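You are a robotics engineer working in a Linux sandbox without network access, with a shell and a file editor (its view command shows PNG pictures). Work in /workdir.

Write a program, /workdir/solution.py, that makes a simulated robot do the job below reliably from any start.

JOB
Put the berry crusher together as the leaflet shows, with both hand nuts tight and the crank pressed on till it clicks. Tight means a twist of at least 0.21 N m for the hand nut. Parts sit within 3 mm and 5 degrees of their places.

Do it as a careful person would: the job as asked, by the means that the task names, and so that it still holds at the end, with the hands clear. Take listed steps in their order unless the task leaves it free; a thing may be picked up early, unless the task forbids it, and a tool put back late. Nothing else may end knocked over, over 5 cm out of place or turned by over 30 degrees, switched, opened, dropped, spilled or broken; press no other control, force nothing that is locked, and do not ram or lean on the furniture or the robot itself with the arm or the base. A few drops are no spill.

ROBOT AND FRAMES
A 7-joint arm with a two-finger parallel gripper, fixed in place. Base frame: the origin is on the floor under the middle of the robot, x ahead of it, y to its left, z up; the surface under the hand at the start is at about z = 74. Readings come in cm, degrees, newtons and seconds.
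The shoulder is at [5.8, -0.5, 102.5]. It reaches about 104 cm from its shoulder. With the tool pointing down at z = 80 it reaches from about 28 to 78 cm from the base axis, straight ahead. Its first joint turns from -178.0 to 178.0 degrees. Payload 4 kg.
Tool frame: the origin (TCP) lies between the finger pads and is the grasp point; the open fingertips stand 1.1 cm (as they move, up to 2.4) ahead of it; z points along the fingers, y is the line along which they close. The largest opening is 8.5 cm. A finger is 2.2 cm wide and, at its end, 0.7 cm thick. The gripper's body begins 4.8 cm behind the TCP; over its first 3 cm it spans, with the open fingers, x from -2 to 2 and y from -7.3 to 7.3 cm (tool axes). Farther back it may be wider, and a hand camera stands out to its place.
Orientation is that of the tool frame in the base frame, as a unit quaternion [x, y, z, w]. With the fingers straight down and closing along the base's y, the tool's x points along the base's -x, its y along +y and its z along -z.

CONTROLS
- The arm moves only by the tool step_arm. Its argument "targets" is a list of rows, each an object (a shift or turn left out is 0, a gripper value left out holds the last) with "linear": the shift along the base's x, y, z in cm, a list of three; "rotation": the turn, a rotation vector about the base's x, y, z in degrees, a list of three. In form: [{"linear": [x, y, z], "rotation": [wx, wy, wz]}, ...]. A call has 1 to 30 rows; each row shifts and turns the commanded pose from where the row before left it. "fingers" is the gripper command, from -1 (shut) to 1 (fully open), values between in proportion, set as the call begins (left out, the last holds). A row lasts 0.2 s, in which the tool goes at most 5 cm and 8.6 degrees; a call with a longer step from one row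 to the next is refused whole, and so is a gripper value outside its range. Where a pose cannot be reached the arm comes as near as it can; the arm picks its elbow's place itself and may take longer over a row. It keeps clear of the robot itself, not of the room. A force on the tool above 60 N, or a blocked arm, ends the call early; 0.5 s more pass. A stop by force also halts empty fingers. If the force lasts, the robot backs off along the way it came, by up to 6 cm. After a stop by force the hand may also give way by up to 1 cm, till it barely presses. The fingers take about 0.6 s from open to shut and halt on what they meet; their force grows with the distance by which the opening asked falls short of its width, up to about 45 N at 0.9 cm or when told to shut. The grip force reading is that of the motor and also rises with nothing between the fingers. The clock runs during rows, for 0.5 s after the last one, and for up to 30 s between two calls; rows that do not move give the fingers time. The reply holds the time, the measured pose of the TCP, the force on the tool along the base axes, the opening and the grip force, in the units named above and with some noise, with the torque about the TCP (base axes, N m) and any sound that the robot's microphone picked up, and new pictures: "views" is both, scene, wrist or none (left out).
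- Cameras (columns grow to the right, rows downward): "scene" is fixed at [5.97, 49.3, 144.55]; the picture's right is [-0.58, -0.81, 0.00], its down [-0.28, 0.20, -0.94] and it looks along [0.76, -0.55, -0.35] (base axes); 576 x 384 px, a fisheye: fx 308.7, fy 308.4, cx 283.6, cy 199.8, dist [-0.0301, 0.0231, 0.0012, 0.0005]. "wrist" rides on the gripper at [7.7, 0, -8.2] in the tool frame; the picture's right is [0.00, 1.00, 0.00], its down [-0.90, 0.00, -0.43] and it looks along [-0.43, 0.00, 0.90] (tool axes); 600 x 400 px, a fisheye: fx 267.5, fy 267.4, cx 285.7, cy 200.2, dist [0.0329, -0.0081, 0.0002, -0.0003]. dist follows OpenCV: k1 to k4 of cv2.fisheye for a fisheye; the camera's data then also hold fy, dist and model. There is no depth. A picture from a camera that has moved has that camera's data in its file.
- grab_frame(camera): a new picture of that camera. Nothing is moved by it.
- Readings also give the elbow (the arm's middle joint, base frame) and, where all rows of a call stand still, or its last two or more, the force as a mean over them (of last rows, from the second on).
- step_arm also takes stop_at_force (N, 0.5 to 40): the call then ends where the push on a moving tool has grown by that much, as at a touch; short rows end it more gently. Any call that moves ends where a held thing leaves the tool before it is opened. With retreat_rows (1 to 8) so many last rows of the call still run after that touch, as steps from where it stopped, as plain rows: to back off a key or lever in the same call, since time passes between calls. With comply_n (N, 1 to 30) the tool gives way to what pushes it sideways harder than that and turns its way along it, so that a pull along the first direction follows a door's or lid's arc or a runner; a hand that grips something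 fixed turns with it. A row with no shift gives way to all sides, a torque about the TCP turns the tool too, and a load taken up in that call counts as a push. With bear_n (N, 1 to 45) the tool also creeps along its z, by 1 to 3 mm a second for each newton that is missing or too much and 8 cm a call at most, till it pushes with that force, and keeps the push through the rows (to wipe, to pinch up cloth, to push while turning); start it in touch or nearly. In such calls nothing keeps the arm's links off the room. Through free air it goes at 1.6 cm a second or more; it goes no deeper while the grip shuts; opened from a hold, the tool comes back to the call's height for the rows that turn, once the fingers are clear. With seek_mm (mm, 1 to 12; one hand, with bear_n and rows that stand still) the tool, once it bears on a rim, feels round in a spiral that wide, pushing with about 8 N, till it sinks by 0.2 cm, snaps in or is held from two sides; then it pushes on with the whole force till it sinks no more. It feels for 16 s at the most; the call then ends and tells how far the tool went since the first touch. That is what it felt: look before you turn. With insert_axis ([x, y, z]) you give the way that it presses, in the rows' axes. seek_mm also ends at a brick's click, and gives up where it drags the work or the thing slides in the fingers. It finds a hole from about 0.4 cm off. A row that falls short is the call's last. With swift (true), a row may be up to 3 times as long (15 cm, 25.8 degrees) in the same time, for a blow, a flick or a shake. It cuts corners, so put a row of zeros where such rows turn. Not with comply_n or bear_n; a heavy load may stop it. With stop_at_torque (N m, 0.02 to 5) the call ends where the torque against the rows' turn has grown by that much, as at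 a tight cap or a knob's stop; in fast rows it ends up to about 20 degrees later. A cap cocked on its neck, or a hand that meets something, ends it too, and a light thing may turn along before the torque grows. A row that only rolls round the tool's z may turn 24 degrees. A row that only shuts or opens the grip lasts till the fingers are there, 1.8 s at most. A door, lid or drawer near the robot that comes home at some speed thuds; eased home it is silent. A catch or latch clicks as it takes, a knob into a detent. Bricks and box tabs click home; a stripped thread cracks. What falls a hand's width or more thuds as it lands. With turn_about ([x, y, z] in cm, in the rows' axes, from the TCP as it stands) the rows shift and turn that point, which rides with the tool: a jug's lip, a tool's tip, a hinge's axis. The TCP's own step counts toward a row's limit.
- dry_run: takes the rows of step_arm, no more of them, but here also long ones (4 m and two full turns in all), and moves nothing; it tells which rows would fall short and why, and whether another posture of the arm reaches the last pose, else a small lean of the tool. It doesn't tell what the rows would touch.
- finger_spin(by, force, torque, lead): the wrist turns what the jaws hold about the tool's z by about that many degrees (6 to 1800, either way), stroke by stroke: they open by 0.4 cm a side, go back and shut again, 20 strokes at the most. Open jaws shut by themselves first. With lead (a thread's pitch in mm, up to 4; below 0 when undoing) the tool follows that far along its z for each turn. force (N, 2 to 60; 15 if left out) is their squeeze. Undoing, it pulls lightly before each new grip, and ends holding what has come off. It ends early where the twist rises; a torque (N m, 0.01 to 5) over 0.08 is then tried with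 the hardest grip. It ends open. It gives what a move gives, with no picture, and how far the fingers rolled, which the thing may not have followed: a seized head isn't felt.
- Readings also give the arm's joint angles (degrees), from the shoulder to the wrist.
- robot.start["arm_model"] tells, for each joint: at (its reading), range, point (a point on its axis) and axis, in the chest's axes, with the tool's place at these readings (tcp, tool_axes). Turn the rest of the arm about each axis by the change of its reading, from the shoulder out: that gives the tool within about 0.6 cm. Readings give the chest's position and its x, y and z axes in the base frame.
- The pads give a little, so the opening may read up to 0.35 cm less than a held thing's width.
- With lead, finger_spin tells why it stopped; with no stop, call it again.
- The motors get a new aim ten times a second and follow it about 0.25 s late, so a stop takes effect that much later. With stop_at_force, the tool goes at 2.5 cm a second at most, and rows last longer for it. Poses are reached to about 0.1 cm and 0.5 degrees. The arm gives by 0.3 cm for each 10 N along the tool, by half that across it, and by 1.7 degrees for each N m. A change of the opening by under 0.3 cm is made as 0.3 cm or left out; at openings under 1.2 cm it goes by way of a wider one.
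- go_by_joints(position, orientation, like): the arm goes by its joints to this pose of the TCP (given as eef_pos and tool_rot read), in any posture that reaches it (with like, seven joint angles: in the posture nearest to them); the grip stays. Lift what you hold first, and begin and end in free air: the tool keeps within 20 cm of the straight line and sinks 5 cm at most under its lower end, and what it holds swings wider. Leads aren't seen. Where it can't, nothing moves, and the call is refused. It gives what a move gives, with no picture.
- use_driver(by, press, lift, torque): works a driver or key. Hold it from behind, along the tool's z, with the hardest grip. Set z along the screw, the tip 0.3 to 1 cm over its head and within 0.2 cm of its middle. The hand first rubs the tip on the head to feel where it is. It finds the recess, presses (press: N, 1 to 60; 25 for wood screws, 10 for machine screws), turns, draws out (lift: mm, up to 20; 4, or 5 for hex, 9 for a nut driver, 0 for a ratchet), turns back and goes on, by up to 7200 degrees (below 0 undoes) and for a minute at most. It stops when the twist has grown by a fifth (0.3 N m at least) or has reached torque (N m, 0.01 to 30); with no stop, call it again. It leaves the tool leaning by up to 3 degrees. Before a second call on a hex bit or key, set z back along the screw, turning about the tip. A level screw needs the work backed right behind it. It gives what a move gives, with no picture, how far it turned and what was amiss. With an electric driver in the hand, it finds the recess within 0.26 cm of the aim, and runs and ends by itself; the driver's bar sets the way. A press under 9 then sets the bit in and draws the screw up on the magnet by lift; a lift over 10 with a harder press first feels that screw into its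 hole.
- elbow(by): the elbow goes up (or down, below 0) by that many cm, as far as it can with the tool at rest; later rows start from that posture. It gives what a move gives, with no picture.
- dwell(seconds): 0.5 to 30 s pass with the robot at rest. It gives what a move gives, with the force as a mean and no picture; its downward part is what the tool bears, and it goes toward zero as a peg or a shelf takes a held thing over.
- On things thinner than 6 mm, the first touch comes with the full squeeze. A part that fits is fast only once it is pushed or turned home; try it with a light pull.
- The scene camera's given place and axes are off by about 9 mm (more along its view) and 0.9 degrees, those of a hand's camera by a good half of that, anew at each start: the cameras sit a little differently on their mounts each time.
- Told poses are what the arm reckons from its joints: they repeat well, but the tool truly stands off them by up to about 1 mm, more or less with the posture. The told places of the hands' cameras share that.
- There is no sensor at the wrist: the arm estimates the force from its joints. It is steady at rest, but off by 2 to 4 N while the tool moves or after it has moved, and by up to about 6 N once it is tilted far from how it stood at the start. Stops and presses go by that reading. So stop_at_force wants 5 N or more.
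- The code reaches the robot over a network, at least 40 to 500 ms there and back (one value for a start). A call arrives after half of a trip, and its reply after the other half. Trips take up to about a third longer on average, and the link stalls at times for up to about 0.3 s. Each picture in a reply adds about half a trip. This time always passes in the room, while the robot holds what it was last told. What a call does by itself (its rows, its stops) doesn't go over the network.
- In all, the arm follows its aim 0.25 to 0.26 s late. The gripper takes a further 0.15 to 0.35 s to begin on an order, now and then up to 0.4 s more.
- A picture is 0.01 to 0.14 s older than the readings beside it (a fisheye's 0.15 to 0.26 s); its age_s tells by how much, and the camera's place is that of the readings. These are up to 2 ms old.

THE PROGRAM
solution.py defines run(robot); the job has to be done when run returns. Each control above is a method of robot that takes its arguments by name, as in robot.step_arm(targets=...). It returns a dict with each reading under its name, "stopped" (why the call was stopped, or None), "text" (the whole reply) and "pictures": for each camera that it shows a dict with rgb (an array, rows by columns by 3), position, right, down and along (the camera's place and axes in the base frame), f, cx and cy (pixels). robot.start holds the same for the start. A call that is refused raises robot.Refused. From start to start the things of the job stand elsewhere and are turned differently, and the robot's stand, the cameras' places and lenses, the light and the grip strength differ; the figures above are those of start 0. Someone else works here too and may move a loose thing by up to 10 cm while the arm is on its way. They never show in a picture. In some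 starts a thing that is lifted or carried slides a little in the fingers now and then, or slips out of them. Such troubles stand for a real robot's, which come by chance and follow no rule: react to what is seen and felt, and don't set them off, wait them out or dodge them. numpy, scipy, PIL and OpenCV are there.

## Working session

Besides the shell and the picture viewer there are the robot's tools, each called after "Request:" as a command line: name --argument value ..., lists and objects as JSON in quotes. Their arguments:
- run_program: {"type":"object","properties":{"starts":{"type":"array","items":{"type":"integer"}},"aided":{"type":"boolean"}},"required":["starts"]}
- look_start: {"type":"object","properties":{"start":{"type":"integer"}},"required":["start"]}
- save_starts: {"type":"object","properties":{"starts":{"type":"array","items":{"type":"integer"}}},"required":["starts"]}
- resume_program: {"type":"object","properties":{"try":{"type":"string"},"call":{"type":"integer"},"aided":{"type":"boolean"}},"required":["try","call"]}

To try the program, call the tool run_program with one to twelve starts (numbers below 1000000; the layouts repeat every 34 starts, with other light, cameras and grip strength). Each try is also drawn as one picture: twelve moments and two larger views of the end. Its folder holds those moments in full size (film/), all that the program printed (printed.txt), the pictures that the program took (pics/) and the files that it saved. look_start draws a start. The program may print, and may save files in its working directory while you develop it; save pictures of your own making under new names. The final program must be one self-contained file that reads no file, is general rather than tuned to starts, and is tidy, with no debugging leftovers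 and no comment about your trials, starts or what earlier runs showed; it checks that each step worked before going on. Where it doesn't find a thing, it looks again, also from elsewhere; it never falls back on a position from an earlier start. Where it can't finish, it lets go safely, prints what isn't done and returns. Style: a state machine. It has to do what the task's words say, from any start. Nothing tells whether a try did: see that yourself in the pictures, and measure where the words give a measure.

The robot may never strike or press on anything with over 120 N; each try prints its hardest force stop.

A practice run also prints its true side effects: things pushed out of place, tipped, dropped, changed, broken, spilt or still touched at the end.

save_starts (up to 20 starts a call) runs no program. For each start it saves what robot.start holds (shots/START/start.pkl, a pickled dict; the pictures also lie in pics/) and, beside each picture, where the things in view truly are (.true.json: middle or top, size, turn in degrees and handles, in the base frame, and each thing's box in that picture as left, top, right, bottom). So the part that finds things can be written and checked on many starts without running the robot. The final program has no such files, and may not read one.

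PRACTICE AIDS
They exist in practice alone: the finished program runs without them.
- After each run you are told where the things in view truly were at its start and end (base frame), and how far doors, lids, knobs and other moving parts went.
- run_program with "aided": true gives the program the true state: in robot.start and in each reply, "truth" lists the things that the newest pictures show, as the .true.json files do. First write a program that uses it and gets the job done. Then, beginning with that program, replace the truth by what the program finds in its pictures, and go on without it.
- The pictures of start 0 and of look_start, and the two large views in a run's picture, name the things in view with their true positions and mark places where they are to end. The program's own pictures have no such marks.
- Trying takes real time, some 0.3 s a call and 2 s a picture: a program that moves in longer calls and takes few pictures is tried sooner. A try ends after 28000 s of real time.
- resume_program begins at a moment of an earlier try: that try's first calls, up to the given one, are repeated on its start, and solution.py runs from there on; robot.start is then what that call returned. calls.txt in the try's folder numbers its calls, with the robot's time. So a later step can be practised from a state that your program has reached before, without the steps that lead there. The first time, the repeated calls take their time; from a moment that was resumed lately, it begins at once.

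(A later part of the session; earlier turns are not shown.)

View /workdir/runs/017_start47/film.png

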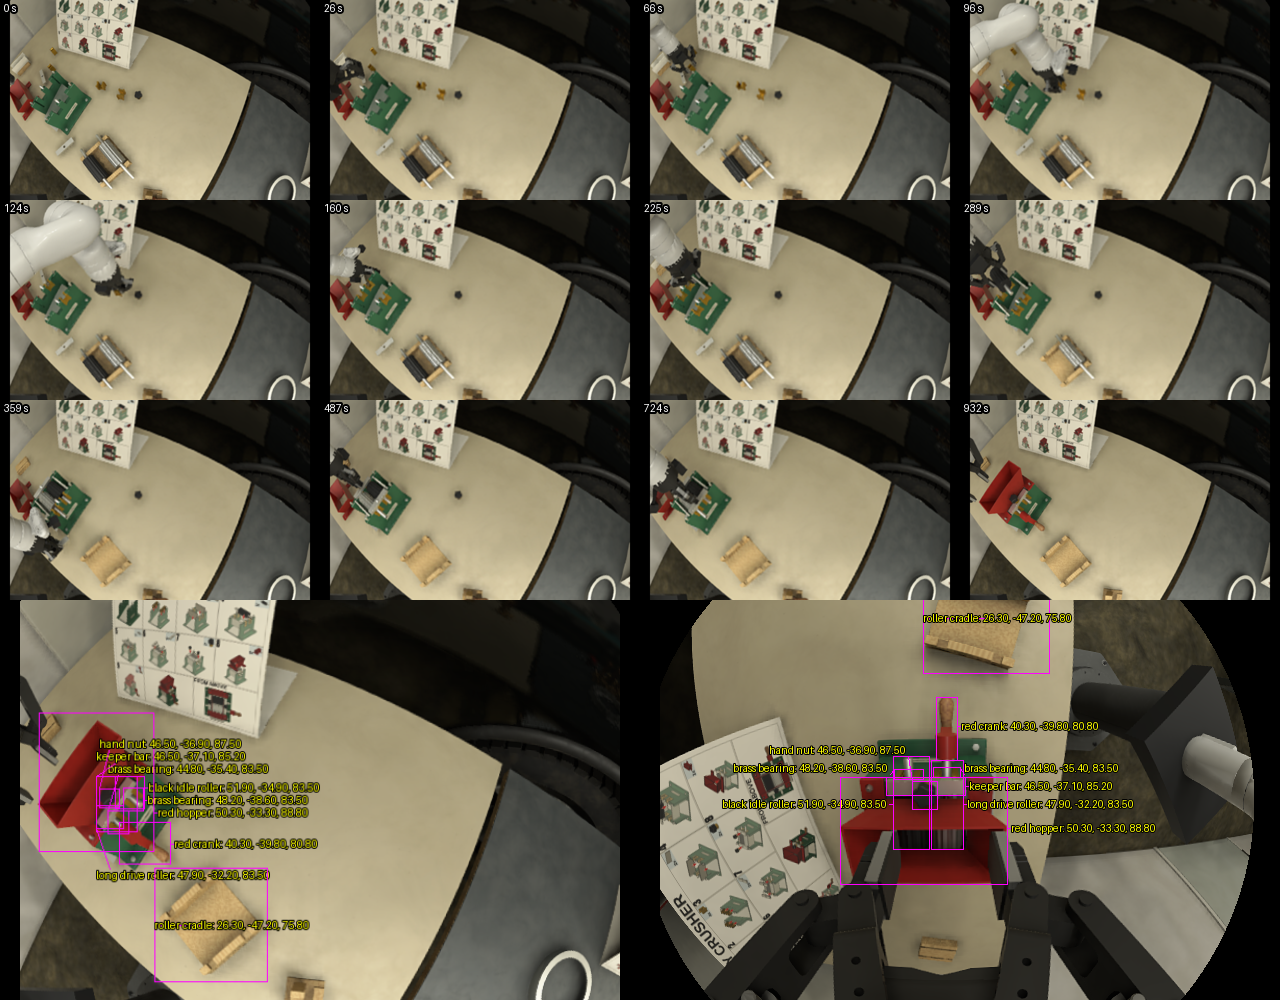

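```bash
cd /workdir && dev/lg 017_start47 144 240 | cut -c1-190 | grep -v "by: 720" ; ls runs/017_start47 runs/016_start5; python3 dev/show.py 017_start35 54 55 72 76 77 80 -z
```

```text
 seated 0.91 [ 0.03 0.08 -0. ] [-0. -0. 0.3] proud 0.85 at 0.6
> choose #145 t=370 nut
 at [70.81 13.18 75.27] final True lean 0/0 cpu 0.4
 q 0.89 [70.83 13.2 75.27] 49.1
 #150 {fingers: -1.0} 1 z 77.60 F [-0.48, -0.8, -0.46] Tz 0.08 w 0.0 g 26.6 |
> withdraw #150 t=383 nut
> look_for #152 t=386 nut
 found (array([78.38, 17.74, 75.26]), 0) last [70.83 13.2 75.27] cpu 0.3
> choose #154 t=394 nut
 at [78.38 17.74 75.26] final False lean 6/6 cpu 0.5
 q 0.90 [78.35 17.75 75.26] 42.6
 #159 {fingers: -1.0} 1 z 77.47 F [0.0, -0.28, 0.55] Tz 0.31 w 2.6 g 33.7 |
 gripped [-0.04 -0.02 -0.09] [-0. 0. -0.] w 2.6 [0.72 0.78 0.74]
 hold slid False [0. 0. 0.] [-0. 0. -0.] [0.79 0.65 0.74] was 0.79
> set_down #162 t=412 nut
 #163 {saf: 7} 8 z 77.47 F [-2.2, -1.2, 3.9] Tz 0.33 w 2.6 g 33.9 |
 left -0.03 off [0.12 0.01 0.04] [ 0.2 0.1 -0.1]
> choose #165 t=418 nut
 at [72.83 11.46 75.27] final True lean 0/0 cpu 0.4
 q 0.85 [72.95 11.48 75.27] 99.7
 #170 {fingers: -1.0} 1 z 77.59 F [-0.62, -0.5, -1.46] Tz 0.1 w 2.6 g 33.9 |
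 gripped [-0.03 -0.02 0.02] [-0. 0. -0.] w 2.6 [0.72 0.69 0.75]
 hold slid False [-0. -0. 0.] [ 0. 0. -0.] [0.74 0.71 0.75] was 0.74
 frame_here [-0.02 0.03 -0.02] [ 0. -0. 0.] off [-0.03 -0.04 0.04] [-0.1 0. 0.2]
 #174 {saf: 6} 9 z 90.56 F [-0.3, -1.0, -0.5] Tz 0.16 w 2.6 g 33.6 | stopped in row 9: forceg
 left 0.72 off [-0.07 -0.01 -0.72] [0. 0.5 0.2]
> tighten #174 t=438 nut
 left 0.54 off [-0.07 0.1 -0.54] [ 0.7 -0.1 -180. ]
> tighten #176 t=488 nut
 left 0.30 off [-0.05 0.11 -0.3 ] [ 0.1 0.6 -179.8]
> tighten #178 t=548 nut
 left 0.06 off [ 0. 0.08 -0.06] [ -0.9 -0.7 -179.7]
> tighten #180 t=607 nut
 left 0.16 off [ 0.05 -0.03 -0.16] [-0.3 0.4 25.6]
 seated 0.88 [ 0.05 0.01 -0. ] [ 0.1 -0.1 -25.8] proud 0.70 at 0.6
> choose #183 t=631 nut
 at [ 46.22 -62.91 75.37] final False lean 12/12 cpu 0.3
 q 0.87 [ 46.26 -62.88 75.37] 30.4
 #188 {fingers: -1.0} 1 z 77.68 F [-0.31, -0.96, -1.42] Tz 0.21 w 2.6 g 33.6 |
 gripped [ 0.01 -0. 0.02] [ 0. 0. -0.] w 2.6 [0.96 0.47 0.71]
 hold slid False [0. 0. 0.] [-0. -0. 0.] [0.98 0.51 0.71] was 0.98
> set_down #191 t=649 nut
 #192 {saf: 7} 8 z 77.67 F [-0.4, -0.8, 2.3] Tz 0.23 w 2.6 g 33.6 |
 left -0.00 off [0.09 0.04 0.02] [0.1 0.1 0.2]
> choose #194 t=655 nut
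 at [ 42.6 -57.2 75.36] final True lean 0/0 cpu 0.3
 q 0.83 [ 42.55 -57.32 75.36] 32.3
 #199 {fingers: -1.0} 1 z 77.63 F [0.48, -0.59, -0.99] Tz 0.19 w 2.6 g 34.0 |
 gripped [-0.01 0.01 -0.04] [-0. 0. -0.] w 2.6 [0.87 0.57 0.72]
 hold slid False [0. 0. 0.] [-0. 0. -0.] [0.88 0.69 0.72] was 0.88
 frame_here [-0.02 0.02 -0.01] [-0. 0. -0.] off [0.01 0.02 0.07] [-0.2 -0.2 0.3]
 #203 {saf: 6} 9 z 90.59 F [0.4, -0.7, -0.8] Tz 0.1 w 2.6 g 33.1 | stopped in row 9: forceg
 left 0.78 off [-0. -0.03 -0.78] [ 0.1 0.1 -0.1]
> tighten #203 t=675 nut
 left 0.49 off [-0.02 0.13 -0.49] [ 0.2 0.5 179.7]
> tighten #205 t=725 nut
 left 0.26 off [ 0.04 0.09 -0.26] [ 0.3 1. 180. ]
> tighten #207 t=785 nut
 left 0.03 off [ 0.05 0.12 -0.03] [ 0.3 1.2 179.9]
> tighten #209 t=846 nut
 left 0.07 off [ 0.09 -0.04 -0.07] [-0.5 -0.2 21. ]
 seated 0.92 [ 0.05 -0.01 -0. ] [ 0. -0.1 -19.9] proud 0.69 at 0.6
> choose #212 t=870 hopper
 at [59.19 -9.56 77.59] final True lean 0/0 cpu 0.1
 q 0.84 [59.17 -9.52 77.59] 36.8
 #217 {fingers: -1.0} 1 z 80.21 F [-0.27, -0.84, -0.54] Tz 0.15 w 7.59 g 34.0 |
 gripped [ 0.06 -0.05 0.05] [-0.2 -0.1 -0.2] w 7.59 [0.64 0.82 0.98]
 hold slid True [-0.03 -0.03 0.13] [0.2 0.1 0.1] [0.83 0.88 0.97] was 0.55
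 frame_here [ 0.03 0.01 -0. ] [-0. 0. -0.] off [-0.03 -0.06 0.05] [ 0.2 -0. 0.2]
 #221 {saf: 16} 13 z 91.39 F [0.1, -1.2, 3.4] Tz 0.37 w 7.59 g 33.7 |
 left 0.06 off [ 0.09 -0.03 -0.06] [ 0. 0.1 -0.1]
 seated 0.93 [0.08 0.04 0.02] [-0.1 0.1 0.2] proud 0.66 at 0.6
> choose #223 t=896 crank
 at [ 10.79 -60.64 79.65] final True lean 0/0 cpu 0.1
 q 0.94 [ 10.83 -60.61 79.65] -20.6
 #228 {fingers: -1.0} 1 z 84.35 F [-0.16, -0.68, -1.81] Tz 0.14 w 2.6 g 33.9 |
 gripped [ 0.01 -0. 0. ] [ 0. 0.1 -0.1] w 2.6 [0.98 0.97 0.87]
 hold slid False [-0. 0. -0.] [-0. -0. -0.] [0.99 0.98 0.87] was 0.99
 frame_here [-0.03 0.02 0. ] [-0. 0. -0.] off [-0.01 -0.01 0.09] [-0.1 0.1 0.1]
 #233 {saf: 16} 12 z 85.61 F [-0.5, -1.7, -3.4] Tz 0.09 w 2.6 g 33.7 |
 left 0.54 off [0.54 0.01 0.08] [-0.1 0.1 0.2]
> press #233 t=921 crank
 #234 {saf: 40} 12 z 85.62 F [-8.9, -9.7, -4.6] Tz 0.32 w 2.6 g 33.4 | heard: snap
 left -0.12 off [-0.12 -0.02 0.13] [-0.1 0.8 0.2]
 seated 0.97 [-0.02 0.02 -0.01] [ 0.2 0. -0.1] proud 0.67 at 0.4
> choose #237 t=928
> finish #237 t=928
runs/016_start5:
calls.txt
film
film.png
log.pkl
log.txt
pics
printed.txt
solution.py

runs/017_start47:
calls.txt
film
film.png
log.pkl
log.txt
pics
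printed.txt
solution.py
```

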